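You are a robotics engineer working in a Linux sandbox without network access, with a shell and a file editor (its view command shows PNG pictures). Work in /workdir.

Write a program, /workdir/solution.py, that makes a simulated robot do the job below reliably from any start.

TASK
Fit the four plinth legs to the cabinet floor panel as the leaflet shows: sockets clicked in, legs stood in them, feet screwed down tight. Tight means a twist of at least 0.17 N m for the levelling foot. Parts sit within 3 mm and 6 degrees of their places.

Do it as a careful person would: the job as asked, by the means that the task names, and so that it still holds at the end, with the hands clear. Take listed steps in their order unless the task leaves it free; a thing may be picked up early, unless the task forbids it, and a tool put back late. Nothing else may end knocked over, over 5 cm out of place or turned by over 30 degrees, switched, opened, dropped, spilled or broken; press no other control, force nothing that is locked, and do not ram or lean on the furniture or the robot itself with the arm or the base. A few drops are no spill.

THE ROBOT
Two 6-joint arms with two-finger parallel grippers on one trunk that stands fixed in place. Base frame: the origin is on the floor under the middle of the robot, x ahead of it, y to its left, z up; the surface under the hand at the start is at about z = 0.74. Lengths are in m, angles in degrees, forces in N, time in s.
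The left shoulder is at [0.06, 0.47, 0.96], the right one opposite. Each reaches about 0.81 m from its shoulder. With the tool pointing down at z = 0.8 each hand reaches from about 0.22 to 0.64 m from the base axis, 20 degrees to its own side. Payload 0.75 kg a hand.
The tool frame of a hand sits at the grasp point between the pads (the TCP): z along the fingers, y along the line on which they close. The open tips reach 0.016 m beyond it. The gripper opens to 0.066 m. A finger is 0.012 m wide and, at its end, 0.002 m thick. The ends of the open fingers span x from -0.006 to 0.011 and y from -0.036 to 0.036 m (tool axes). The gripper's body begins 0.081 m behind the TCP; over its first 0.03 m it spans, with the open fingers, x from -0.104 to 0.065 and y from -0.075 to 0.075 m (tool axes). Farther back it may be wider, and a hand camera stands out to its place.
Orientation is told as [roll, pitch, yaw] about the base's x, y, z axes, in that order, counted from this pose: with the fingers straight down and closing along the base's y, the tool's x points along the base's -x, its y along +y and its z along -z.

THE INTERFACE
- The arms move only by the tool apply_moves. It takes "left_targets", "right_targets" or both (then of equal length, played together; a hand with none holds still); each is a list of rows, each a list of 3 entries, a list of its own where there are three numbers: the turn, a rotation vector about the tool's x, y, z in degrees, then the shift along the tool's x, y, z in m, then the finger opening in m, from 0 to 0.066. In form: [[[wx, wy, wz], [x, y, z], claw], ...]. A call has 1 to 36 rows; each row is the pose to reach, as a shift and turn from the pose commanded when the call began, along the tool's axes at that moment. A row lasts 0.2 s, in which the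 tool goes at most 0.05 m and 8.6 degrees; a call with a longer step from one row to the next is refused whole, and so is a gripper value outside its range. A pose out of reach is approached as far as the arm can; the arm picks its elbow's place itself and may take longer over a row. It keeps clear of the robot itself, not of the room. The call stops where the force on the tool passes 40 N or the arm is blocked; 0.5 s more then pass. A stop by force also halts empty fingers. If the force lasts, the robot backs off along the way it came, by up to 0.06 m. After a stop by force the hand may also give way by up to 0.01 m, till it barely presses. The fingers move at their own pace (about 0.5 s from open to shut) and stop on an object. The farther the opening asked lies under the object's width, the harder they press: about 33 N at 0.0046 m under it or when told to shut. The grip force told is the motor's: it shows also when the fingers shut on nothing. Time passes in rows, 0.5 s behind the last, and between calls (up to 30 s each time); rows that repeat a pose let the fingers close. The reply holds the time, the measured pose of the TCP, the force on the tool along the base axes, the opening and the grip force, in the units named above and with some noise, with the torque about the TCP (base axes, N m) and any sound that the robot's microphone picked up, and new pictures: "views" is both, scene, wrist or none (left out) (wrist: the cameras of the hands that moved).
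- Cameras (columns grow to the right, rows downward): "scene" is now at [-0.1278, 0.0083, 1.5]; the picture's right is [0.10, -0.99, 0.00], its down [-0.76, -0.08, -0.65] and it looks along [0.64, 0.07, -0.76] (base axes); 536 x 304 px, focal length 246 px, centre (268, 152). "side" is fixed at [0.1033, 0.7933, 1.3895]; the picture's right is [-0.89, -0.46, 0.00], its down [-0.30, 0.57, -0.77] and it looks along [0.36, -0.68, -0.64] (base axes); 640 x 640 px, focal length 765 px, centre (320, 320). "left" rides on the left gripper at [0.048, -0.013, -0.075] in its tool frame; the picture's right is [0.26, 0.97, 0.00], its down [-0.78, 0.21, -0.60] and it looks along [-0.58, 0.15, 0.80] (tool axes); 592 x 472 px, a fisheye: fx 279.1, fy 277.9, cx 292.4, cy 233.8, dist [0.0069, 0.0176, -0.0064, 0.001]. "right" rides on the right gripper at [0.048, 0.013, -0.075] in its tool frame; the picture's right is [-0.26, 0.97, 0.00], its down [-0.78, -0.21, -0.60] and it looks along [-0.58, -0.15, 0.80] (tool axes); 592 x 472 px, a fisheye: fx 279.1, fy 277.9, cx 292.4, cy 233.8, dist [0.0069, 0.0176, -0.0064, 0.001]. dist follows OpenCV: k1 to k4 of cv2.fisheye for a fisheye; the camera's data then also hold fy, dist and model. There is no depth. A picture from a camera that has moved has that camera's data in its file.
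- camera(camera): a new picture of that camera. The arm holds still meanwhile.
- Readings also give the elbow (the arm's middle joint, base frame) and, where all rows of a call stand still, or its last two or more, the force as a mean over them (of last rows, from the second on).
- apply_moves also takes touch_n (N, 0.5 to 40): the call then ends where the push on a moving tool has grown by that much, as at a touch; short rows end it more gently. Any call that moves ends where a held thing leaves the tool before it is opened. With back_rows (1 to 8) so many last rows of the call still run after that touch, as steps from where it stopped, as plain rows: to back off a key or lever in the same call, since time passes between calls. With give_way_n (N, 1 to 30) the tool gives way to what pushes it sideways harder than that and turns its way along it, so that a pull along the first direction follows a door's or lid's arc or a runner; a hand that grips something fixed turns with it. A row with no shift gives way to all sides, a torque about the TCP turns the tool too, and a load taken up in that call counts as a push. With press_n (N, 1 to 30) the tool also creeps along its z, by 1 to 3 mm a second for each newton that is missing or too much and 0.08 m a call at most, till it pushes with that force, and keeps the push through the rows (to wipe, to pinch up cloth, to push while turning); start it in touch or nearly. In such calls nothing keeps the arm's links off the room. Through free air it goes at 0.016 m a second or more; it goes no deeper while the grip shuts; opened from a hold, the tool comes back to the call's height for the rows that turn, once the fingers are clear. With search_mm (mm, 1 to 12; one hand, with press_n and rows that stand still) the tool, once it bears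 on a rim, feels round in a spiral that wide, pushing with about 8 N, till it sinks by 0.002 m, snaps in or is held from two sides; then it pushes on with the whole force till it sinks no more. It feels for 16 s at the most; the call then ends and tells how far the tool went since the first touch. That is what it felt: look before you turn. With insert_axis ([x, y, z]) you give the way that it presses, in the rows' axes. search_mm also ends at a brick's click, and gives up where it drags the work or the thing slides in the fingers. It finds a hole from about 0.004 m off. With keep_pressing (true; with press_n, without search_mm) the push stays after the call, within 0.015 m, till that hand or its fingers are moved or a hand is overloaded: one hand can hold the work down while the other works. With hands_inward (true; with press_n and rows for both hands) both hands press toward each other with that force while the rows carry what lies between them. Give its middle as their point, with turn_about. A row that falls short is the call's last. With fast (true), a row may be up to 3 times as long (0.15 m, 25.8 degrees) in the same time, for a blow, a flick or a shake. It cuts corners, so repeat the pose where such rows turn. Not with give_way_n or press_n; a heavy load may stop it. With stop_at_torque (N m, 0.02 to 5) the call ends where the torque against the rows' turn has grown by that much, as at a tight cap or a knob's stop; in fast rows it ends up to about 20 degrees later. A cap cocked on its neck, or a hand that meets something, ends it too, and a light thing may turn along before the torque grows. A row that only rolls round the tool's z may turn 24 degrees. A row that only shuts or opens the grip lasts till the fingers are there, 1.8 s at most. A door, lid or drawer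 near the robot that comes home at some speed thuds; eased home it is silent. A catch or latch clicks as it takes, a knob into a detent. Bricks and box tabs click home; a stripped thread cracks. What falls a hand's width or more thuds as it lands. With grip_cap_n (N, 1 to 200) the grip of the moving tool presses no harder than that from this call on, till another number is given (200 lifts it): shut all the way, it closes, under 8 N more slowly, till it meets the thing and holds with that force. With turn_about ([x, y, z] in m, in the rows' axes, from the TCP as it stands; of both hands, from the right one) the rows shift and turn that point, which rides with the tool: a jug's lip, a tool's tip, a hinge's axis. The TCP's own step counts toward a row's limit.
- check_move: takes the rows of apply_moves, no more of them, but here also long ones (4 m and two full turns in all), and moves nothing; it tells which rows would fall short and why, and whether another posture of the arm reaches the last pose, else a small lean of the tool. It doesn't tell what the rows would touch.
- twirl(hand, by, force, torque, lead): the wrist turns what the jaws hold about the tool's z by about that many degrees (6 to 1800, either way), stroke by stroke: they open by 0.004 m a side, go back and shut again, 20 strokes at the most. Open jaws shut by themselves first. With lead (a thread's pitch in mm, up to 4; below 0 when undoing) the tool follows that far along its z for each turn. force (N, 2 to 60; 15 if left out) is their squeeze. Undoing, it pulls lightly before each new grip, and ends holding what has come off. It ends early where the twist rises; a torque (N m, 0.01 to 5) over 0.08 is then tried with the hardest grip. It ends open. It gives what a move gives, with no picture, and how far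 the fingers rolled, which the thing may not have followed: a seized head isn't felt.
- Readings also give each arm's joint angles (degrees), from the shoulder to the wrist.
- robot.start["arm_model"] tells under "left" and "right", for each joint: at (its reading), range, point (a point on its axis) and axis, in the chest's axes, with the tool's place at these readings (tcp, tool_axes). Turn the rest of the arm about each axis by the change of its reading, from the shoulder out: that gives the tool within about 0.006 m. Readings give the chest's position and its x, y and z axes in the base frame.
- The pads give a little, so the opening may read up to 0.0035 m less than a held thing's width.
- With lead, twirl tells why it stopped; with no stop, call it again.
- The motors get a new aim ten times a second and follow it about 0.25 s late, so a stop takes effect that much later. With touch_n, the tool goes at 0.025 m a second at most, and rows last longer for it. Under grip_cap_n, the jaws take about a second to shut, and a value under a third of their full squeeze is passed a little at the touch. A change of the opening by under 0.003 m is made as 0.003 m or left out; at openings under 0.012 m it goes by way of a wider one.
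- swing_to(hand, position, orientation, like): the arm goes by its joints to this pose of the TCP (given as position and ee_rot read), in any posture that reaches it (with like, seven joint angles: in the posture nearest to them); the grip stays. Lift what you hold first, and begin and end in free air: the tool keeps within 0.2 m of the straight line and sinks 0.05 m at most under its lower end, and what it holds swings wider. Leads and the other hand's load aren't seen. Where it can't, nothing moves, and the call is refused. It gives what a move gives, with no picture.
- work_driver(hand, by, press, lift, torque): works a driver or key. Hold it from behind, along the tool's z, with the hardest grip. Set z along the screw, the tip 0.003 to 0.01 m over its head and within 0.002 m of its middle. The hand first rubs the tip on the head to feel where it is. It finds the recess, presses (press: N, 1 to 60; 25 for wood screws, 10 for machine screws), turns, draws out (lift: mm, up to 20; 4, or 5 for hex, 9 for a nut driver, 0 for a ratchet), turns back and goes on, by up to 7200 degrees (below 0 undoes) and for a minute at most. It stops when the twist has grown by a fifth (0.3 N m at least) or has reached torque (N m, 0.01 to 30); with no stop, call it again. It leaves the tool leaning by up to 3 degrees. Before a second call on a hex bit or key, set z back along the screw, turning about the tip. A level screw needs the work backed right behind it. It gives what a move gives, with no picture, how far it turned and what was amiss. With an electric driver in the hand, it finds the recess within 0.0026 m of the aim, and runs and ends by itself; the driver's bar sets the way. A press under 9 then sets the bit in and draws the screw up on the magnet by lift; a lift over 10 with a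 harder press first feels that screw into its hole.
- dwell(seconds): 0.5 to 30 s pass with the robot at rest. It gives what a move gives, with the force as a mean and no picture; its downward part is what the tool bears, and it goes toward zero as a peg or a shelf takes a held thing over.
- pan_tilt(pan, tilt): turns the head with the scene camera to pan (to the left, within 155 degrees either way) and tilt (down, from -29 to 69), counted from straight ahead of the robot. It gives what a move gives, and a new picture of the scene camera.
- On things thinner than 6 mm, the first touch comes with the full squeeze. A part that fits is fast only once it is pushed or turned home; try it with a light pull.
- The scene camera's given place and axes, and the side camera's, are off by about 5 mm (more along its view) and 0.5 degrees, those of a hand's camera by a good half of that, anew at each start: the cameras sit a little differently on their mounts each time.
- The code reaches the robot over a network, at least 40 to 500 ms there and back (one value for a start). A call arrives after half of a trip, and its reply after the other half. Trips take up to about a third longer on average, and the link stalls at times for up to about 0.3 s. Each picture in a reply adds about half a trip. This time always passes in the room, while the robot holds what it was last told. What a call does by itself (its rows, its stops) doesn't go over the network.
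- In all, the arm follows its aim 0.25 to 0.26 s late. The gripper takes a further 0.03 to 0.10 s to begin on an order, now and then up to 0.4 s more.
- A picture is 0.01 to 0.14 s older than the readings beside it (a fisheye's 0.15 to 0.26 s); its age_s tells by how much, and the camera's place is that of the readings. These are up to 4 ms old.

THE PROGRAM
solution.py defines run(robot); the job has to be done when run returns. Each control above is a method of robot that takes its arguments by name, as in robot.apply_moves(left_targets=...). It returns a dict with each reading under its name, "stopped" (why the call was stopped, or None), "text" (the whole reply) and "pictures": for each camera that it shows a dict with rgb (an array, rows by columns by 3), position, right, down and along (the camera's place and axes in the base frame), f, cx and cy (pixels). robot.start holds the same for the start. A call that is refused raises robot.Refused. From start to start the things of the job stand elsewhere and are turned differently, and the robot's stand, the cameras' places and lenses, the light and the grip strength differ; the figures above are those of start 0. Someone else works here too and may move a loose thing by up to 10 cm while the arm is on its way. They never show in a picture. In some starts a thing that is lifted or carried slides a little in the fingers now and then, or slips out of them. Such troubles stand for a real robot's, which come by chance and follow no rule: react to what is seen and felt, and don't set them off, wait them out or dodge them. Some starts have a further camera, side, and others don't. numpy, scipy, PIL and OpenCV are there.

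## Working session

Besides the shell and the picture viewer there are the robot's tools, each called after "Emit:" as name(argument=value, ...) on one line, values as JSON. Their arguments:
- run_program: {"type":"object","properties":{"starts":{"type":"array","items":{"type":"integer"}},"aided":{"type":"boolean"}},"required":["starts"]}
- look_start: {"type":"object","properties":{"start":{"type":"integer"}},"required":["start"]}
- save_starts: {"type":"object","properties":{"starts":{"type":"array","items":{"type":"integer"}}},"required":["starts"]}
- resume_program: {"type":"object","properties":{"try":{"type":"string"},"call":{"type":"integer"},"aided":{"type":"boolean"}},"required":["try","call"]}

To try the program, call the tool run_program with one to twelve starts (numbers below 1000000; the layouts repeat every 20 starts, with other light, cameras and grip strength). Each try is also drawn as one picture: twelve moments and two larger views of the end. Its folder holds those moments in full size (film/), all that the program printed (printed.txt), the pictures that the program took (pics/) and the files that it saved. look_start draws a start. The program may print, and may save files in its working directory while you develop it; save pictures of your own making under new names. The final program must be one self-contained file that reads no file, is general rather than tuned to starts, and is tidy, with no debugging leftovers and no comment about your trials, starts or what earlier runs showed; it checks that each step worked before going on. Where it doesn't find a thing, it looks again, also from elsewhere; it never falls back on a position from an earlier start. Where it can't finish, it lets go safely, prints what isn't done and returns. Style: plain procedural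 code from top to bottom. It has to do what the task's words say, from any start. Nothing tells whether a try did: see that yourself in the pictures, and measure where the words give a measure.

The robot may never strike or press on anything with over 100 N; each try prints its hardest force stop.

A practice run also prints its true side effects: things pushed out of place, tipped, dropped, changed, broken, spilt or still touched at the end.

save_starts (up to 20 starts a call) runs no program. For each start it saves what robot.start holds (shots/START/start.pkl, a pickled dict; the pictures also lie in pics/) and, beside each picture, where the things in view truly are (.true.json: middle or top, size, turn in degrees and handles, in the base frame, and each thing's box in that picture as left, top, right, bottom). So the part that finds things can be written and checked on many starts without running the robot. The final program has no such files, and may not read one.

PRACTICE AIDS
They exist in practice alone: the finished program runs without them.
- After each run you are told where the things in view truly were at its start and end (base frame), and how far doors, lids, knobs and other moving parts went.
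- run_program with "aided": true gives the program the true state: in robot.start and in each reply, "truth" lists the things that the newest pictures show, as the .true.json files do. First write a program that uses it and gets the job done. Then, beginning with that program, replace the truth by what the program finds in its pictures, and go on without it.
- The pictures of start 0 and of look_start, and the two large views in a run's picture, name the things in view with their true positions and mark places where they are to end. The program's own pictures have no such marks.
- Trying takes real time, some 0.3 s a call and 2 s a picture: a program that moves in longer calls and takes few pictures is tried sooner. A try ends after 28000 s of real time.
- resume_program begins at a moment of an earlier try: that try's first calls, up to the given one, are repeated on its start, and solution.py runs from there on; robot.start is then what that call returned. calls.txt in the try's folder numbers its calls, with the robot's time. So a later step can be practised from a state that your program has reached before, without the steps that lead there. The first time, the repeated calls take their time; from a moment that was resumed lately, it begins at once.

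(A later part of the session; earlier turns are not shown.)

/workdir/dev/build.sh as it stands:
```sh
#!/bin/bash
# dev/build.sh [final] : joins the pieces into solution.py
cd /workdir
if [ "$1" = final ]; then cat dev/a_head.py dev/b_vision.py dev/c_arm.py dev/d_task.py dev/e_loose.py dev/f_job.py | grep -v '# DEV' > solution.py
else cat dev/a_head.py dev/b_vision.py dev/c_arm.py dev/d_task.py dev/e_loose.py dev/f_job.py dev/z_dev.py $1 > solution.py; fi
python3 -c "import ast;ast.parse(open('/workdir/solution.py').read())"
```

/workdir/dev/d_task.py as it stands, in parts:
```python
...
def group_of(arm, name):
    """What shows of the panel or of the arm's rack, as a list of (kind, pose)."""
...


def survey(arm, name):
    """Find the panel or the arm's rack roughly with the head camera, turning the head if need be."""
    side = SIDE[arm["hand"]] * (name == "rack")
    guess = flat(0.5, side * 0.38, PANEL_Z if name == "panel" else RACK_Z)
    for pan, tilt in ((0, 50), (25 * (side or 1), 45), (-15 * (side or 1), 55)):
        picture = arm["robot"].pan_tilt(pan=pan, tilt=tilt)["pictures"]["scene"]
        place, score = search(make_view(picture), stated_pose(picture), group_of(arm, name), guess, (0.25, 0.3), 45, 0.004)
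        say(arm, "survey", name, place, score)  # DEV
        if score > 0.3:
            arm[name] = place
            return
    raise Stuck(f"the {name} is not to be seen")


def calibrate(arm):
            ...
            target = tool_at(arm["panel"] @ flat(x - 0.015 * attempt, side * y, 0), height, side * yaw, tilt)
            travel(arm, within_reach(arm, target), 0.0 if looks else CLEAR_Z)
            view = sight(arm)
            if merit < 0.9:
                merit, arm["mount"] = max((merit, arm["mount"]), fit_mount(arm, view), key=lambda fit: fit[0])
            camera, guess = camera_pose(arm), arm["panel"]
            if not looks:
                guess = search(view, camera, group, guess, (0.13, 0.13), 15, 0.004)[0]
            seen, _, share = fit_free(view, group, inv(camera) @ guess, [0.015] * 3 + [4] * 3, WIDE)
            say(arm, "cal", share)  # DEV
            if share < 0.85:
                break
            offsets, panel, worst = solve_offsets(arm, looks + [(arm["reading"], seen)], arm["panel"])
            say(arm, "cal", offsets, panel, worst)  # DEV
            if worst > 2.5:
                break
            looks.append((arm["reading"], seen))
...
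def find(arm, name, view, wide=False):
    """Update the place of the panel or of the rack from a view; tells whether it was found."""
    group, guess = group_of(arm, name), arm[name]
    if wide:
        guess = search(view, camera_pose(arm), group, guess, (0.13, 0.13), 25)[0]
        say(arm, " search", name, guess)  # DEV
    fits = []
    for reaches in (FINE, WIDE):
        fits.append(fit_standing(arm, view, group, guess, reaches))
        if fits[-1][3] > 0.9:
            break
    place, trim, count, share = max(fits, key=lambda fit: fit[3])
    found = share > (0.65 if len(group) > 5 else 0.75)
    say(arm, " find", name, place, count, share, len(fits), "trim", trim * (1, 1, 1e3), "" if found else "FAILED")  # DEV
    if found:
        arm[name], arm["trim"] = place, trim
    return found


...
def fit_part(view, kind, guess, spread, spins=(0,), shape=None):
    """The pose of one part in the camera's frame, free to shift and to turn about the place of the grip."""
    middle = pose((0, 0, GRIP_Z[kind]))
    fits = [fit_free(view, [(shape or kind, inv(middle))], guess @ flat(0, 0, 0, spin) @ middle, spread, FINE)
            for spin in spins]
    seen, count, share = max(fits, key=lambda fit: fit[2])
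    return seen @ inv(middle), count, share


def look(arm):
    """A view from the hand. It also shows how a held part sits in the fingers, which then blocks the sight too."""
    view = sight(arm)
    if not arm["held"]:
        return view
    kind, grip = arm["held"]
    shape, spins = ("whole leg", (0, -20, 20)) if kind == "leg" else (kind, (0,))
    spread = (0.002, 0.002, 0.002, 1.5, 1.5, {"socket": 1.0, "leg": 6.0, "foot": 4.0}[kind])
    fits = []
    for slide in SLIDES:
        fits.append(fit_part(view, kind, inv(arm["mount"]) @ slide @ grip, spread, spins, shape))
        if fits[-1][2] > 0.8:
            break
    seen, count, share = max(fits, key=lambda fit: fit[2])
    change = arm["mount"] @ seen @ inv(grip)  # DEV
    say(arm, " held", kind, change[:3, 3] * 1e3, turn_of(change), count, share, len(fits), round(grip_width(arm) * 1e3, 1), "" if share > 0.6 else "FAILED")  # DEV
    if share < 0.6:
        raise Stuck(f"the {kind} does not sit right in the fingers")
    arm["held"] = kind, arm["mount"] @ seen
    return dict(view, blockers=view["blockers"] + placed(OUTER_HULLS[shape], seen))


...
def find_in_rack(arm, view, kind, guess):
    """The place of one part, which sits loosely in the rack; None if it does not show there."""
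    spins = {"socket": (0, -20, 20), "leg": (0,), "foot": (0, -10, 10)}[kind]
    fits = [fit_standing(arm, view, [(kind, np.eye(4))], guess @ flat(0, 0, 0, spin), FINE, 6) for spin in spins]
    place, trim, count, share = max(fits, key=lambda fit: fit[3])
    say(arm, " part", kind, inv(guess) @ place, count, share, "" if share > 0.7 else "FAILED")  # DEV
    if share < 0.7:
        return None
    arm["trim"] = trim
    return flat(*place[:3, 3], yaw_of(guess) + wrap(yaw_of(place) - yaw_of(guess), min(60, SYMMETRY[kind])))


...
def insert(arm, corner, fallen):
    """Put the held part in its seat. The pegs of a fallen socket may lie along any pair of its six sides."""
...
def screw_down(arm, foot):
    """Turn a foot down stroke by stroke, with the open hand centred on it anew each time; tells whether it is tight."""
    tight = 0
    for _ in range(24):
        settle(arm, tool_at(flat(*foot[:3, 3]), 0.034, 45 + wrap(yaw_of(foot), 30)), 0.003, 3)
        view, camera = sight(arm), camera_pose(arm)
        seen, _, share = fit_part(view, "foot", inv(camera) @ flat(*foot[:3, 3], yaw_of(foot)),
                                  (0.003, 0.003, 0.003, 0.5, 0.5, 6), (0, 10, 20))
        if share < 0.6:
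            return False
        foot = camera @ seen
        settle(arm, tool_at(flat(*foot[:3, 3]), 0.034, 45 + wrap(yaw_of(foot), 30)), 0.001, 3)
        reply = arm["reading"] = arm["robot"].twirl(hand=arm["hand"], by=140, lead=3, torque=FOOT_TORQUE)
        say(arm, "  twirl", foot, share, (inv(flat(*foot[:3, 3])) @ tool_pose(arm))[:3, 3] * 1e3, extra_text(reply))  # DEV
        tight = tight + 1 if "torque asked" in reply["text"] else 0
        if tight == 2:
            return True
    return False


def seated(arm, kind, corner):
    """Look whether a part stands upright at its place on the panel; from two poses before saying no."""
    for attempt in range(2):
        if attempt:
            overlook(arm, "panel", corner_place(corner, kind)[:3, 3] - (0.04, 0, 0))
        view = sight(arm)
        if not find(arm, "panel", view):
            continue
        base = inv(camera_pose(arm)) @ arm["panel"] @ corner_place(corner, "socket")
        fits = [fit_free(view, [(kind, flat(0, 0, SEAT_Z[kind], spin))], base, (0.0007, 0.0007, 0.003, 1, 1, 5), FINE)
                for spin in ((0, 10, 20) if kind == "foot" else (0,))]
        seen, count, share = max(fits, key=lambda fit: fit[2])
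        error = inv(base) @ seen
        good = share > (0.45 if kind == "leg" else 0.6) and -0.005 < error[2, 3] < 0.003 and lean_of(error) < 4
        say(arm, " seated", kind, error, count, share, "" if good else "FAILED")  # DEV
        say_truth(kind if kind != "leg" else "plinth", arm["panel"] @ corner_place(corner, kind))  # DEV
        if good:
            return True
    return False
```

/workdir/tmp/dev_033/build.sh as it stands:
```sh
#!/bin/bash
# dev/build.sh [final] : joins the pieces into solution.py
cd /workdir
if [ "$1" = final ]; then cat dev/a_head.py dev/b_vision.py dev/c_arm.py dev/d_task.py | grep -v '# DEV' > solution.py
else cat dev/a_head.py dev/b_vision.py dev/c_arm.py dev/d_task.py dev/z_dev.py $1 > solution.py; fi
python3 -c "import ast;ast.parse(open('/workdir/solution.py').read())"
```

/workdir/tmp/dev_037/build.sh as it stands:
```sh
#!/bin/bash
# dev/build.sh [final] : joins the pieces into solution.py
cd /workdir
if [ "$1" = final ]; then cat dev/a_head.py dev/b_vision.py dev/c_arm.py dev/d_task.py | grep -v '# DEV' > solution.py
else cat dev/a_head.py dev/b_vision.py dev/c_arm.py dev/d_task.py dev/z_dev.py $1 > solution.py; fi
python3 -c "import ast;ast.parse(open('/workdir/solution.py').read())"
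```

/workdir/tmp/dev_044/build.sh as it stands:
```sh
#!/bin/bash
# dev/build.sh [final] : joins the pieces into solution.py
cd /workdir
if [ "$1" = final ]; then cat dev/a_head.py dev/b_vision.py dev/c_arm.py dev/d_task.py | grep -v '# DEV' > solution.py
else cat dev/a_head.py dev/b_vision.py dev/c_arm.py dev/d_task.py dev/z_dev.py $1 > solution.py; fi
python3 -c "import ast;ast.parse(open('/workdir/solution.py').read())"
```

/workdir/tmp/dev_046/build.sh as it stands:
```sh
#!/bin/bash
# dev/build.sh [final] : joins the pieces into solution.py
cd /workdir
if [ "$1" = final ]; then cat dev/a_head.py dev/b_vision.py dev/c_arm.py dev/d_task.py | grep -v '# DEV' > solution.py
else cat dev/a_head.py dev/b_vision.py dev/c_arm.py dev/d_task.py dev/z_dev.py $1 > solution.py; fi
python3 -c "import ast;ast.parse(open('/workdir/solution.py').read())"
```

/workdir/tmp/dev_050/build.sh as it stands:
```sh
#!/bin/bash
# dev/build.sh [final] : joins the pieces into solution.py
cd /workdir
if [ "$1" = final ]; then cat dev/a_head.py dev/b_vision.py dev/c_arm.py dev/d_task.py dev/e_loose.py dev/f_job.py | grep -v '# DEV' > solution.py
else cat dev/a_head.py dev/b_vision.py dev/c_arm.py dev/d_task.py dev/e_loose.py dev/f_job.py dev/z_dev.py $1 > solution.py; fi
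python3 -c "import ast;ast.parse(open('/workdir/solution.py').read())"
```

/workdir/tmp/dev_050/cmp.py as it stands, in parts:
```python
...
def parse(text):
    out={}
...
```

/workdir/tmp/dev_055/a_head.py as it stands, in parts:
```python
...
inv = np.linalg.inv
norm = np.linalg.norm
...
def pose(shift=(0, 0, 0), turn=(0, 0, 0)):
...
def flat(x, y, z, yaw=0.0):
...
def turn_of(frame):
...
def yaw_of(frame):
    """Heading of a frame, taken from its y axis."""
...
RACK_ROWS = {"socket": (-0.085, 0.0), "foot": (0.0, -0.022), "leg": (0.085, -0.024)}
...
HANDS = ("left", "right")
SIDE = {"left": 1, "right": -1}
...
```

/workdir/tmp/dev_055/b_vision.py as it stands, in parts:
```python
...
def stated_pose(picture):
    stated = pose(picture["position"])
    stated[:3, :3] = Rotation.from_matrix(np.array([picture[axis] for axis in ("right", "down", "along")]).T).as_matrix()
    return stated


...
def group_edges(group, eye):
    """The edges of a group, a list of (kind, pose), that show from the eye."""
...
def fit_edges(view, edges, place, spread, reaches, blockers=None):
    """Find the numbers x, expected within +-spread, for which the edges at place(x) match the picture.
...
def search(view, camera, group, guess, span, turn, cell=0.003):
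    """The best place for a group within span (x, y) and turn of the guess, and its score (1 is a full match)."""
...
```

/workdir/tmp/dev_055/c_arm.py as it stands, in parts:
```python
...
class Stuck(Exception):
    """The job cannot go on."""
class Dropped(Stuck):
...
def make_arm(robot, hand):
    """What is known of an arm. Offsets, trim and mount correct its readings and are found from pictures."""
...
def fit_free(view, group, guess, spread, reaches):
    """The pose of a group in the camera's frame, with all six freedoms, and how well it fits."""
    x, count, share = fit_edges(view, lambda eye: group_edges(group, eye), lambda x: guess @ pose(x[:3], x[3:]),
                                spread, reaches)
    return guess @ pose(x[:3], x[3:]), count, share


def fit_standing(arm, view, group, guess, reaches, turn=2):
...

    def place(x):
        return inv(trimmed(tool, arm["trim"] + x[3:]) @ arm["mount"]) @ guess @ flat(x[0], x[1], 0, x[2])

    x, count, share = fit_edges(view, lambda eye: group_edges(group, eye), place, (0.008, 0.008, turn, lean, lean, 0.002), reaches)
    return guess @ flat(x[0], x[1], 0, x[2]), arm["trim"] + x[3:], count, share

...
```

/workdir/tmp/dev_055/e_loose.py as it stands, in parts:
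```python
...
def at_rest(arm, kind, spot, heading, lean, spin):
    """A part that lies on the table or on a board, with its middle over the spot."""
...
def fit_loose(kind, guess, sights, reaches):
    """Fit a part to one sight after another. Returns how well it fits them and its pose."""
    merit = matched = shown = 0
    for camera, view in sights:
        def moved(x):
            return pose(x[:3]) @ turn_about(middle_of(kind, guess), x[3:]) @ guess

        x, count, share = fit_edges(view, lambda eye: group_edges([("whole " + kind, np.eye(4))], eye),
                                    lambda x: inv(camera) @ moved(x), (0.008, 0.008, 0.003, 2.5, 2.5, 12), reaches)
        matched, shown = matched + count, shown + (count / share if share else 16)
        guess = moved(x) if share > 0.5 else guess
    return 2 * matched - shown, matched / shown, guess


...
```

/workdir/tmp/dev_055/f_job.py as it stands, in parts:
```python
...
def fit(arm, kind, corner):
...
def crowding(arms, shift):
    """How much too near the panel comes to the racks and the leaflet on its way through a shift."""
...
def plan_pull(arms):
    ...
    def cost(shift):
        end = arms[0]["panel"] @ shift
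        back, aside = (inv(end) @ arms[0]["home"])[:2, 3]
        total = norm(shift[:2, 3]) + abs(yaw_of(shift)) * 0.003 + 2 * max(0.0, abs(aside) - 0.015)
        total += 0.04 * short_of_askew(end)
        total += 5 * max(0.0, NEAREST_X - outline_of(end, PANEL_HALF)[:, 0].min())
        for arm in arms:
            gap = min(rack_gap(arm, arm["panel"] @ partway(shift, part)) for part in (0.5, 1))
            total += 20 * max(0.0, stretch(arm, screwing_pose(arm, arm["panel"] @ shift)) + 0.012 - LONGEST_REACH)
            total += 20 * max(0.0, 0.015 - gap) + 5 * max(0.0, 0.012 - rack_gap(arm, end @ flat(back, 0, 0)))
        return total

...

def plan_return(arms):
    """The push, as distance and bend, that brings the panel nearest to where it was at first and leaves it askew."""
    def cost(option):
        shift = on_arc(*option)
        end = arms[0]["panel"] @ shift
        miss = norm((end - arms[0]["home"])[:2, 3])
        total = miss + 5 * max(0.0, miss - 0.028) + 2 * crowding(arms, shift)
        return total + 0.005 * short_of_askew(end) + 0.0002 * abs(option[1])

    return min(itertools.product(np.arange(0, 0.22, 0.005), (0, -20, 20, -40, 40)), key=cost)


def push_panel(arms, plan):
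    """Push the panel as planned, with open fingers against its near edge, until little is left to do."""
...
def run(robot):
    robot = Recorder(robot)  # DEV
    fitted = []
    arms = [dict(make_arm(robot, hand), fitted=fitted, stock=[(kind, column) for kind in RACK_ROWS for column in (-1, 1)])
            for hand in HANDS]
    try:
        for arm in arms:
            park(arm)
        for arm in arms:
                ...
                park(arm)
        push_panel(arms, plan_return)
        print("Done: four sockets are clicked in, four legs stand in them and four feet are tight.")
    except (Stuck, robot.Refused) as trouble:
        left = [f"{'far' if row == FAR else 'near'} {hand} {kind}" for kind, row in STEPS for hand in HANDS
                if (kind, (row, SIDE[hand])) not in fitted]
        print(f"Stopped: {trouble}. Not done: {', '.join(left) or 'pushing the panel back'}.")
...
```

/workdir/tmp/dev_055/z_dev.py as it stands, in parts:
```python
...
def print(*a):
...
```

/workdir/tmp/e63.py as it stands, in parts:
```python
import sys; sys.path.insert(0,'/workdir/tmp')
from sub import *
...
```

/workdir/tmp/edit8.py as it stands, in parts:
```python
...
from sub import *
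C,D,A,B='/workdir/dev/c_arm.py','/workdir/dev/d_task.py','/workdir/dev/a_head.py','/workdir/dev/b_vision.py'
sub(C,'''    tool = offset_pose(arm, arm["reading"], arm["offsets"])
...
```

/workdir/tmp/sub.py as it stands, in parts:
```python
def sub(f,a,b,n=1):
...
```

```bash
cd /workdir && python3 - <<'EOF'
import glob,re
n=0
for d in sorted(glob.glob('runs/0[2345]*_start*')):
    try: T=open(d+'/trace.txt').read().split('\n')
    except: continue
    n+=1; last={}; busy=False
    for l in T:
        if re.search(r' - (pull|push)',l): last={k:v for k,v in last.items() if 'rack' in k}
        m=re.match(r'\s*(\d+) ([LR])\s+(find|survey) (rack|panel) <([-\d.]+) ([-\d.]+) yaw ([-\d.]+)',l)
        if m and 'FAILED' not in l:
            k=m[2]+m[4]; p=(float(m[5]),float(m[6]),float(m[7]))
            if k in last and ((p[0]-last[k][0])**2+(p[1]-last[k][1])**2)**.5>(30 if 'rack' in k else 45): print(d,m[1],k,last[k],p)
            last[k]=p
print(n)
EOF
```

```text
runs/033_start21 158 Lpanel (506.2, 49.5, 8.9) (402.3, -13.4, 9.2)
runs/033_start21 162 Rpanel (507.0, 49.7, 8.8) (403.1, -12.7, 9.1)
runs/033_start21 811 Lpanel (404.7, -14.6, 9.2) (510.8, 15.0, 7.4)
runs/033_start22 164 Lpanel (520.4, 68.2, -1.1) (418.6, 38.2, -1.5)
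runs/033_start22 169 Rpanel (510.7, 57.4, -2.3) (408.5, 28.4, -2.7)
runs/033_start24 52 Lrack (576.0, 384.0, -0.0) (560.3, 357.0, -1.6)
runs/033_start24 172 Lpanel (472.0, 27.2, -6.2) (412.9, 18.3, -6.3)
runs/033_start24 177 Rpanel (475.7, 43.8, -5.5) (416.9, 33.7, -5.7)
runs/033_start24 613 Rpanel (418.8, 39.6, -5.3) (416.6, 147.2, 5.4)
runs/033_start27 170 Lpanel (542.0, 41.1, -0.4) (428.3, 10.2, -0.7)
runs/033_start27 176 Rpanel (540.6, 22.7, -2.2) (426.9, -5.5, -2.3)
runs/033_start28 161 Lpanel (475.5, 44.1, -8.4) (425.1, 36.0, -8.6)
runs/033_start28 166 Rpanel (470.2, 48.6, -7.4) (419.5, 40.5, -7.7)
runs/033_start28 806 Lpanel (429.1, 36.1, -8.7) (477.5, 30.3, -9.6)
runs/033_start29 84 Rrack (428.0, -344.0, -3.7) (404.3, -323.5, -4.0)
runs/033_start29 155 Lpanel (472.9, 45.2, 1.0) (424.3, 15.7, 0.7)
runs/033_start29 160 Rpanel (465.9, 41.0, 0.6) (416.3, 11.5, 0.4)
runs/033_start29 549 Rrack (405.3, -326.0, -3.5) (489.5, -186.6, -8.4)
runs/033_start29 560 Rrack (489.5, -186.6, -8.4) (485.2, -105.8, 17.1)
runs/033_start29 583 Rrack (482.6, -103.0, 17.1) (493.4, -179.3, -3.8)
runs/033_start31 129 Rpanel (520.7, 58.1, -5.8) (472.3, 86.9, 8.1)
runs/033_start34 166 Lpanel (502.3, 52.2, 6.9) (413.5, 40.6, -5.9)
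runs/033_start34 171 Rpanel (516.2, 45.5, 6.1) (427.4, 34.6, -6.8)
runs/033_start34 831 Lpanel (417.3, 37.7, -7.4) (510.4, 28.4, -2.6)
runs/037_start40 826 Lpanel (410.2, 50.7, -15.6) (514.0, 28.8, -15.9)
runs/037_start42 839 Lpanel (430.7, 79.4, -14.6) (517.3, 57.9, -14.1)
runs/037_start44 819 Lpanel (414.2, 42.1, -13.1) (471.4, 24.8, -13.7)
runs/037_start47 854 Lpanel (424.1, 77.8, -14.7) (539.7, 40.0, -14.4)
runs/037_start49 865 Lpanel (419.4, 64.2, -14.5) (471.7, 45.4, -15.0)
runs/037_start51 854 Lpanel (419.2, 58.4, -12.9) (527.3, 42.7, -12.8)
runs/037_start52 44 Lrack (504.0, 380.0, 11.2) (497.5, 349.2, 9.3)
runs/037_start53 875 Lpanel (422.6, 57.3, -13.9) (539.3, 29.5, -13.8)
runs/037_start55 833 Lpanel (419.6, 68.7, -14.1) (497.4, 51.5, -13.9)
runs/037_start57 847 Lpanel (415.6, 51.1, -13.1) (520.1, 36.4, -12.7)
runs/037_start59 856 Lpanel (431.2, 77.3, -14.5) (486.8, 53.6, -15.0)
runs/038_start61 835 Lpanel (414.4, 66.7, -15.1) (504.6, 38.4, -15.2)
runs/038_start62 822 Lpanel (426.4, 82.5, -14.5) (518.4, 57.7, -13.9)
runs/038_start64 814 Lpanel (412.9, 51.2, -13.2) (475.5, 31.9, -14.1)
runs/038_start65 826 Lpanel (421.4, 54.7, -13.4) (499.4, 32.3, -13.6)
runs/038_start67 834 Lpanel (422.5, 82.4, -15.2) (543.2, 48.8, -14.7)
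runs/038_start68 861 Lpanel (422.0, 51.4, -13.1) (476.0, 34.8, -13.8)
runs/038_start69 811 Lpanel (420.8, 64.9, -14.2) (477.7, 47.1, -15.0)
runs/038_start71 832 Lpanel (417.3, 57.5, -13.9) (525.2, 30.0, -13.3)
runs/044_start1004 840 Lpanel (414.3, 51.5, -14.5) (470.4, 31.5, -15.5)
runs/044_start1007 861 Lpanel (417.6, 82.6, -15.8) (542.2, 44.2, -15.6)
runs/044_start1027 850 Lpanel (413.9, 60.0, -16.0) (488.8, 30.5, -16.7)
runs/044_start1039 854 Lpanel (430.5, 67.1, -14.1) (488.3, 50.0, -14.6)
runs/044_start1057 842 Lpanel (418.9, 59.1, -14.3) (506.9, 35.0, -13.0)
runs/044_start1069 818 Lpanel (420.4, 64.0, -14.7) (472.3, 45.4, -15.4)
runs/044_start1071 814 Lpanel (420.7, 56.0, -14.4) (522.3, 29.2, -12.7)
runs/044_start60 845 Lpanel (410.6, 52.5, -16.0) (512.0, 22.1, -13.6)
runs/044_start63 812 Lpanel (430.0, 73.7, -13.3) (474.7, 58.0, -14.1)
runs/045_start0 48 Lrack (484.0, 436.0, -15.0) (456.6, 417.0, -17.6)
runs/045_start0 75 Rrack (492.0, -304.0, 15.0) (462.5, -297.9, 13.6)
runs/046_start100 874 Lpanel (407.4, 48.8, -16.5) (514.0, 17.4, -13.8)
runs/046_start101 832 Lpanel (411.6, 64.6, -15.1) (501.5, 38.4, -15.2)
runs/046_start102 43 Lrack (540.0, 396.0, 7.5) (559.4, 424.1, 9.5)
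runs/046_start102 818 Lpanel (428.7, 80.7, -14.6) (514.8, 56.3, -14.2)
runs/046_start103 854 Lpanel (429.8, 74.2, -13.3) (479.9, 59.4, -13.6)
runs/046_start104 46 Lrack (588.0, 388.0, -0.0) (560.1, 356.8, -1.5)
runs/046_start104 853 Lpanel (413.6, 42.0, -13.9) (470.9, 23.9, -14.9)
runs/046_start105 818 Lpanel (420.4, 55.7, -13.4) (498.2, 33.2, -13.6)
runs/046_start107 862 Lpanel (418.3, 71.7, -15.7) (484.7, 51.0, -16.4)
runs/046_start107 881 Lpanel (484.7, 51.0, -16.4) (532.5, 29.4, -16.7)
runs/046_start108 823 Lpanel (421.0, 50.8, -13.3) (474.2, 34.6, -14.1)
runs/046_start109 812 Lpanel (418.3, 62.0, -15.1) (475.8, 43.7, -15.7)
runs/046_start110 831 Lpanel (426.6, 68.6, -13.7) (470.8, 56.4, -14.2)
runs/046_start111 844 Lpanel (419.9, 57.4, -13.4) (521.7, 31.2, -12.9)
runs/047_start0 47 Lrack (484.0, 440.0, -18.8) (456.3, 416.9, -17.4)
runs/048_start0 47 Lrack (484.0, 436.0, -15.0) (456.1, 416.9, -17.4)
runs/049_start0 46 Lrack (484.0, 440.0, -18.8) (456.0, 417.0, -17.3)
runs/050_start120 847 Lpanel (408.2, 50.8, -15.6) (508.9, 23.2, -12.8)
runs/050_start121 869 Lpanel (416.4, 66.7, -14.3) (502.9, 42.8, -14.3)
runs/050_start122 842 Lpanel (429.4, 82.4, -13.7) (516.2, 59.4, -13.1)
runs/050_start123 821 Lpanel (430.3, 72.3, -13.8) (479.1, 57.0, -14.2)
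runs/050_start132 875 Lpanel (395.0, -17.2, 8.5) (460.9, -9.6, 7.2)
runs/050_start133 882 Lpanel (418.4, 55.0, -15.0) (539.6, 21.1, -13.2)
runs/050_start134 855 Lpanel (417.0, 56.0, -15.2) (497.3, 29.2, -15.7)
runs/050_start135 856 Lpanel (419.3, 70.3, -13.0) (497.0, 47.4, -13.4)
runs/050_start136 846 Lpanel (379.6, 12.2, 9.6) (548.7, 44.9, 14.7)
runs/050_start137 829 Lpanel (416.7, 59.3, -14.1) (509.5, 34.4, -12.4)
runs/050_start138 842 Lpanel (416.2, 52.1, -14.2) (463.8, 35.6, -15.0)
runs/050_start139 809 Lpanel (425.7, 79.5, -14.3) (489.5, 60.2, -14.5)
runs/051_start0 46 Lrack (484.0, 440.0, -18.8) (456.0, 417.0, -17.3)
runs/051_start9 1160 Lpanel (420.2, 64.6, -14.7) (474.2, 47.6, -15.5)
runs/055_start200 858 Lpanel (413.7, 52.0, -15.8) (503.9, 24.9, -12.5)
runs/055_start203 938 Lpanel (425.3, 66.9, -13.2) (478.6, 50.1, -13.6)
runs/055_start204 846 Lpanel (419.5, 51.8, -13.3) (471.1, 35.9, -14.3)
runs/055_start205 901 Lpanel (416.9, 66.7, -14.2) (496.6, 42.8, -15.0)
runs/055_start207 889 Lpanel (423.0, 70.3, -14.6) (538.8, 37.2, -14.3)
runs/055_start208 851 Lpanel (419.4, 50.9, -12.5) (477.3, 36.5, -12.7)
runs/055_start209 876 Lpanel (414.8, 65.3, -13.0) (471.7, 47.7, -13.6)
runs/055_start211 851 Lpanel (425.6, 58.3, -13.5) (523.2, 37.6, -11.2)
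runs/055_start212 859 Lpanel (383.3, -28.6, 11.3) (465.2, -13.3, 12.1)
runs/055_start217 883 Lpanel (418.8, 56.8, -13.1) (505.5, 36.9, -11.0)
125
```

```bash
cd /workdir && dev/build.sh final && python3 - <<'EOF'
import ast,re
src=open('solution.py').read(); tree=ast.parse(src)
names=[n.id for n in ast.walk(tree) if isinstance(n,ast.Name) and isinstance(n.ctx,ast.Load)]
for n in tree.body:
    ds=[n.name] if isinstance(n,(ast.FunctionDef,ast.ClassDef)) else [x.id for t in getattr(n,'targets',[]) for x in ast.walk(t) if isinstance(x,ast.Name)]
    for d in ds:
        if d not in names: print('unused global',d)
    if isinstance(n,ast.FunctionDef):
        st={x.id for x in ast.walk(n) if isinstance(x,ast.Name) and isinstance(x.ctx,ast.Store)}|{a.arg for a in n.args.args}
        ld={x.id for x in ast.walk(n) if isinstance(x,ast.Name) and isinstance(x.ctx,ast.Load)}
        if st-ld-{'_'}: print(n.name,'unused',st-ld-{'_'})
import builtins
defined={x.id for x in ast.walk(tree) if isinstance(x,ast.Name) and isinstance(x.ctx,ast.Store)}|{x.name for x in ast.walk(tree) if isinstance(x,(ast.FunctionDef,ast.ClassDef))}|{a.arg for a in ast.walk(tree) if isinstance(a,ast.arg)}|set(dir(builtins))
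print('undefined',set(names)-defined)
for i,l in enumerate(src.split('\n'),1):
    if len(l)>120: print(i,len(l),l)
print(len(src.split('\n')))
EOF
```

```text
find unused {'count'}
look unused {'count'}
find_in_rack unused {'count'}
seated unused {'count'}
fit_loose unused {'merit'}
unused global run
undefined {'itertools', 'ConvexHull', 'math', 'least_squares', 'trouble', 'np', 'Rotation', 'KDTree', 'cv2'}
112 126                 [(x, y, z) for x, z in ((20, -42), (33, -48), (40, -60), (40, -85), (-30, -85), (-30, -65)) for y in (0, 38)]]
189 121     stated[:3, :3] = Rotation.from_matrix(np.array([picture[axis] for axis in ("right", "down", "along")]).T).as_matrix()
619 131     x, count, share = fit_edges(view, lambda eye: group_edges(group, eye), place, (0.008, 0.008, turn, lean, lean, 0.002), reaches)
673 123         place, score = search(make_view(picture), stated_pose(picture), group_of(arm, name), guess, (0.25, 0.3), 45, 0.004)
746 124     for attempt, (x, y, yaw) in enumerate(((0, 0, 0), (-0.06, 0.06, -15), (-0.03, -0.05, 10), (0, 0, 0), (-0.06, 0.04, 0))):
1094 129             guesses += [at_rest(arm, kind, in_line, heading, lean, spin) for heading in range(0, 360, 30 if lean % 180 else 100)]
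1129 121     body = itertools.product(np.linspace(-0.104, 0.065, 9), np.linspace(-0.075, 0.075, 8), np.linspace(-0.081, -0.24, 7))
1161 125         for yaw, tilt, depth in itertools.product(range(first, first + 360, step), range(0, 181, 10), (0.004, 0.008, 0.012)):
1176 131     spots = [carry(arm["panel"], (x, SIDE[arm["hand"]] * y, 0)) for x in (-0.07, -0.03, 0.01) for y in np.linspace(-0.04, 0.12, 5)]
1425 122     arms = [dict(make_arm(robot, hand), fitted=fitted, stock=[(kind, column) for kind in RACK_ROWS for column in (-1, 1)])
1450
```

```bash
cd /workdir && grep -n -E "fit_free|fit_part|fit_standing" dev/z_dev.py dev/x_rec.py; cat > tmp/t1.py <<'EOF'
import sys; sys.path.insert(0,'/workdir/tmp')
from sub import sub
A,B,C,D,E,F=['/workdir/dev/'+n for n in ('a_head.py','b_vision.py','c_arm.py','d_task.py','e_loose.py','f_job.py')]
sub(A,'''                [(x, y, z) for x, z in ((20, -42), (33, -48), (40, -60), (40, -85), (-30, -85), (-30, -65)) for y in (0, 38)]]''',
'''                [(x, y, z) for x, z in ((20, -42), (33, -48), (40, -60), (40, -85), (-30, -85), (-30, -65))
                 for y in (0, 38)]]''')
sub(B,'''    stated = pose(picture["position"])
    stated[:3, :3] = Rotation.from_matrix(np.array([picture[axis] for axis in ("right", "down", "along")]).T).as_matrix()
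    return stated''','''    axes = np.array([picture[axis] for axis in ("right", "down", "along")]).T
    return pose(picture["position"], Rotation.from_matrix(axes).as_rotvec(degrees=True))''')
sub(C,'''    x, count, share = fit_edges(view, lambda eye: group_edges(group, eye), lambda x: guess @ pose(x[:3], x[3:]),
                                spread, reaches)
    return guess @ pose(x[:3], x[3:]), count, share''','''    def place(x):
        return guess @ pose(x[:3], x[3:])

    x, _, share = fit_edges(view, lambda eye: group_edges(group, eye), place, spread, reaches)
    return place(x), share''')
sub(C,'''    x, count, share = fit_edges(view, lambda eye: group_edges(group, eye), place, (0.008, 0.008, turn, lean, lean, 0.002), reaches)
    return guess @ flat(x[0], x[1], 0, x[2]), arm["trim"] + x[3:], count, share''','''    spread = (0.008, 0.008, turn, lean, lean, 0.002)
    x, _, share = fit_edges(view, lambda eye: group_edges(group, eye), place, spread, reaches)
    return guess @ flat(x[0], x[1], 0, x[2]), arm["trim"] + x[3:], share''')
sub(D,'''    side = SIDE[arm["hand"]] * (name == "rack")
''','''    side, group = SIDE[arm["hand"]] * (name == "rack"), group_of(arm, name)
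''')
sub(D,'stated_pose(picture), group_of(arm, name), guess, (0.25, 0.3)','stated_pose(picture), group, guess, (0.25, 0.3)')
sub(D,'seen, _, share = fit_free(view, group, inv(camera) @ guess','seen, share = fit_free(view, group, inv(camera) @ guess')
sub(D,'if fits[-1][3] > 0.9:','if fits[-1][2] > 0.9:')
sub(D,'place, trim, count, share = max(fits, key=lambda fit: fit[3])','place, trim, share = max(fits, key=lambda fit: fit[2])',2)
sub(D,'" find", name, place, count, share','" find", name, place, 0, share')
sub(D,'inv(guess) @ place, count, share','inv(guess) @ place, 0, share')
sub(D,'''    side = SIDE[arm["hand"]]
    for attempt, (x, y, yaw) in enumerate(((0, 0, 0), (-0.06, 0.06, -15), (-0.03, -0.05, 10), (0, 0, 0), (-0.06, 0.04, 0))):''',
'''    side = SIDE[arm["hand"]]
    poses = ((0, 0, 0), (-0.06, 0.06, -15), (-0.03, -0.05, 10), (0, 0, 0), (-0.06, 0.04, 0))
    for attempt, (x, y, yaw) in enumerate(poses):''')
sub(D,'seen, count, share = max(fits, key=lambda fit: fit[2])','seen, share = max(fits, key=lambda fit: fit[1])',3)
sub(D,'return seen @ inv(middle), count, share','return seen @ inv(middle), share')
sub(D,'if fits[-1][2] > 0.8:','if fits[-1][1] > 0.8:')
sub(D,'turn_of(change), count, share','turn_of(change), 0, share')
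sub(D,'seen, _, share = fit_part(view, "foot", inv(camera) @ flat(*foot[:3, 3], yaw_of(foot)),\n                                  (0.003','seen, share = fit_part(view, "foot", inv(camera) @ flat(*foot[:3, 3], yaw_of(foot)),\n                               (0.003')
sub(D,'kind, error, count, share','kind, error, 0, share')
sub(E,'merit = matched = shown = 0','matched = shown = 0')
sub(E,'''            guesses += [at_rest(arm, kind, in_line, heading, lean, spin) for heading in range(0, 360, 30 if lean % 180 else 100)]''',
'''            headings = range(0, 360, 30 if lean % 180 else 100)
            guesses += [at_rest(arm, kind, in_line, heading, lean, spin) for heading in headings]''')
sub(E,'''    body = itertools.product(np.linspace(-0.104, 0.065, 9), np.linspace(-0.075, 0.075, 8), np.linspace(-0.081, -0.24, 7))''',
'''    body = itertools.product(np.linspace(-0.104, 0.065, 9), np.linspace(-0.075, 0.075, 8),
                             np.linspace(-0.081, -0.24, 7))''')
sub(E,'''        for yaw, tilt, depth in itertools.product(range(first, first + 360, step), range(0, 181, 10), (0.004, 0.008, 0.012)):''',
'''        yaws = range(first, first + 360, step)
        for yaw, tilt, depth in itertools.product(yaws, range(0, 181, 10), (0.004, 0.008, 0.012)):''')
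sub(E,'''for x in (-0.07, -0.03, 0.01) for y in np.linspace(-0.04, 0.12, 5)]''','''for x in (-0.07, -0.03, 0.01)
             for y in np.linspace(-0.04, 0.12, 5)]''')
sub(F,'''    arms = [dict(make_arm(robot, hand), fitted=fitted, stock=[(kind, column) for kind in RACK_ROWS for column in (-1, 1)])
            for hand in HANDS]''','''    arms = [dict(make_arm(robot, hand), fitted=fitted, stock=list(itertools.product(RACK_ROWS, (-1, 1))))
            for hand in HANDS]''')
sub(F,'''        end = arms[0]["panel"] @ shift
        miss = norm((end - arms[0]["home"])[:2, 3])
        total = miss + 5 * max(0.0, miss - 0.028) + 2 * crowding(arms, shift)
''','''        end = arms[0]["panel"] @ shift
        miss, turn = off_home(arms[0], end)
        total = miss + 5 * max(0.0, miss - 0.028) + 0.02 * max(0.0, turn - 23) + 2 * crowding(arms, shift)
''')
sub(F,'(0, -20, 20, -40, 40)), key=cost)','(0, -20, 20, -40, 40, -80, 80)), key=cost)')
sub(F,'''def plan_return(arms):''','''def off_home(arm, panel):
    """How far a place of the panel is shifted and turned from where it was at first."""
    change = inv(arm["home"]) @ panel
    return norm(change[:2, 3]), abs(yaw_of(change))


def plan_return(arms):''')
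sub(F,'''        push_panel(arms, plan_return)
''','''        push_panel(arms, plan_return)
        miss, turn = off_home(arms[0], arms[0]["panel"])
        if miss > 0.05 or turn > 30:
            raise Stuck("the panel is still out of place")
''')
EOF
python3 tmp/t1.py && dev/build.sh final && awk 'length>120{print FILENAME": "FNR}' solution.py; grep -n "count" solution.py | grep -v "^.*def " | cut -c1-140; grep -h -E "push [0-9]" runs/055_start*/trace.txt | cut -c1-150
```

```text
106:# A finger in tool axes, in mm, with y counted outward from its pad.
277:    count = max(1, round(length / spacing))
278:    rows = np.tile(np.r_[start, (end - start) / length, outward, channel, sign, channel != SHADE], (count, 1))
279:    rows[:, :3] += (np.arange(count)[:, None] + 0.5) / count * (end - start)
537:    count = min(32, max(count, math.ceil(norm(shift) / pace), math.ceil(norm(turn) / 7.5)))
538:    return [[(turn * k / count).tolist(), (shift * k / count).tolist(), arm["opening"]] for k in range(1, count + 1)]
542:    return [[[0, 0, 0], [0, 0, 0], arm["opening"]]] * count
596:    """A picture from the hand at rest, in which the fingers count as blocking the sight."""
1052:    count, labels = cv2.connectedComponents(cv2.morphologyEx(darker.astype(np.uint8), cv2.MORPH_OPEN, np.ones((4, 4))))
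1053:    patches = sorted((grid[labels == label] for label in range(1, count)), key=len, reverse=True)
1058:    """The camera's pose and its view, in which the known things count as blocking the sight."""
1073:        x, count, share = fit_edges(view, lambda eye: group_edges([("whole " + kind, np.eye(4))], eye),
1075:        matched, shown = matched + count, shown + (count / share if share else 16)
1324:    count = max(len(rows_to(arm, target, pace)) for arm, target in zip(arms, targets))
1325:    rows = {arm["hand"] + "_targets": rows_to(arm, target, pace, count) for arm, target in zip(arms, targets)}
  45 - push 4.00 500 <519.1 52.7 yaw 9.2> off home <-0.0 0.0 0.0 yaw -0.0> 0.00
 839 - push 95.00 40 <414.5 52.4 yaw -15.8> off home <-103.3 16.4 0.0 yaw -24.9> 0.00
 860 - push 10.00 0 <503.9 24.9 yaw -12.5> off home <-19.4 -24.9 0.0 yaw -21.7> 3.50
  43 - push 18.00 -500 <479.9 60.1 yaw -2.5> off home <0.0 0.0 0.0 yaw -0.0> 0.00
  62 - push 2.00 -500 <500.6 52.4 yaw -10.3> off home <21.0 -6.8 0.0 yaw -7.8> 0.00
 920 - push 55.00 0 <425.1 67.4 yaw -13.2> off home <-55.1 4.9 0.0 yaw -10.8> 0.00
 940 - push 0.00 0 <478.6 50.1 yaw -13.6> off home <-0.9 -10.1 0.0 yaw -11.2> 0.00
  43 - push 10.00 -500 <470.5 27.0 yaw -6.2> off home <0.0 0.0 0.0 yaw 0.0> 0.00
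  60 - push 0.00 -500 <481.1 18.6 yaw -10.9> off home <11.4 -7.2 0.0 yaw -4.7> 0.00
 827 - push 55.00 0 <419.4 53.3 yaw -13.3> off home <-53.7 20.5 0.0 yaw -7.1> 0.00
 848 - push 0.00 0 <471.1 35.9 yaw -14.3> off home <-0.4 8.9 0.0 yaw -8.1> 0.00
  43 - push 10.00 -500 <498.1 36.2 yaw -6.4> off home <-0.0 0.0 0.0 yaw 0.0> 0.00
  60 - push 0.00 -500 <509.7 29.1 yaw -10.8> off home <12.3 -5.7 0.0 yaw -4.4> 0.00
 878 - push 85.00 0 <416.7 66.9 yaw -14.2> off home <-84.3 21.4 0.0 yaw -7.8> 0.00
 902 - push 0.00 0 <496.6 42.8 yaw -15.0> off home <-2.3 6.4 0.0 yaw -8.6> 0.00
  48 - push 0.00 -500 <463.3 52.6 yaw -10.8> off home <0.0 0.0 0.0 yaw 0.0> 0.00
 830 - push 40.00 0 <425.1 57.2 yaw -12.8> off home <-38.4 -2.6 0.0 yaw -2.0> 0.00
 848 - push 0.00 0 <464.9 45.3 yaw -13.4> off home <2.9 -6.9 0.0 yaw -2.6> 0.00
  43 - push 20.00 -500 <539.0 38.1 yaw -0.8> off home <0.0 0.0 0.0 yaw -0.0> 0.00
  66 - push 4.00 -500 <561.6 27.7 yaw -9.5> off home <22.8 -10.0 0.0 yaw -8.7> 0.00
 868 - push 120.00 0 <422.0 71.7 yaw -14.9> off home <-117.4 32.0 0.0 yaw -14.1> 0.00
 890 - push 0.00 0 <538.8 37.2 yaw -14.3> off home <-0.1 -0.9 0.0 yaw -13.5> 0.00
  47 - push 6.00 -500 <475.8 43.6 yaw -8.4> off home <0.0 0.0 0.0 yaw -0.0> 0.00
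 830 - push 60.00 0 <417.8 50.7 yaw -12.6> off home <-58.4 -1.5 0.0 yaw -4.2> 0.00
 854 - push 0.00 0 <477.3 36.5 yaw -12.7> off home <2.6 -6.7 0.0 yaw -4.3> 0.00
  46 - push 20.00 500 <473.4 45.4 yaw 1.2> off home <0.0 0.0 0.0 yaw -0.0> 0.00
  65 - push 0.00 -500 <496.0 55.2 yaw 9.4> off home <22.8 9.3 0.0 yaw 8.2> 0.00
 859 - push 60.00 0 <414.2 66.2 yaw -13.2> off home <-58.8 22.0 0.0 yaw -14.4> 0.00
 878 - push 0.00 0 <471.7 47.7 yaw -13.6> off home <-1.7 2.4 0.0 yaw -14.8> 0.00
  42 - push 18.00 -500 <475.4 68.7 yaw -1.9> off home <0.0 0.0 0.0 yaw -0.0> 0.00
  61 - push 2.00 -500 <495.7 58.6 yaw -9.9> off home <20.6 -9.5 0.0 yaw -8.0> 0.00
  42 - push 14.00 -500 <530.7 70.1 yaw -4.2> off home <-0.0 -0.0 0.0 yaw 0.0> 0.00
  64 - push 2.00 -500 <545.4 60.0 yaw -9.8> off home <15.4 -9.0 0.0 yaw -5.7> 0.00
 830 - push 100.00 20 <425.2 59.8 yaw -13.6> off home <-104.5 -18.0 0.0 yaw -9.4> 0.00
 853 - push 0.00 0 <523.2 37.6 yaw -11.2> off home <-5.2 -33.0 0.0 yaw -7.0> 0.00
  44 - push 14.00 500 <463.7 8.1 yaw 3.9> off home <-0.0 0.0 0.0 yaw -0.0> 0.00
  67 - push 2.00 500 <477.3 18.9 yaw 9.6> off home <14.3 9.8 0.0 yaw 5.7> 0.00
 835 - push 90.00 20 <381.4 -29.5 yaw 11.2> off home <-84.7 -32.0 0.0 yaw 7.3> 0.00
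 861 - push 5.00 0 <465.2 -13.3 yaw 12.1> off home <0.1 -21.5 0.0 yaw 8.2> 0.00
  43 - push 10.00 -500 <526.7 54.6 yaw -3.9> off home <0.0 0.0 0.0 yaw -0.0> 3.56
  60 - push 2.00 -500 <540.0 52.7 yaw -7.7> off home <13.4 -1.0 0.0 yaw -3.8> 7.58
 864 - push 90.00 20 <418.2 56.1 yaw -13.3> off home <-108.4 -5.7 0.0 yaw -9.4> 0.38
 885 - push 5.00 0 <505.5 36.9 yaw -11.0> off home <-19.9 -19.1 0.0 yaw -7.2> 1.34
```

```bash
cd /workdir && dev/build.sh && mkdir -p tmp/dev_059 && cp dev/[a-f]_*.py dev/z_dev.py tmp/dev_059/
```

```text
(no output)
```

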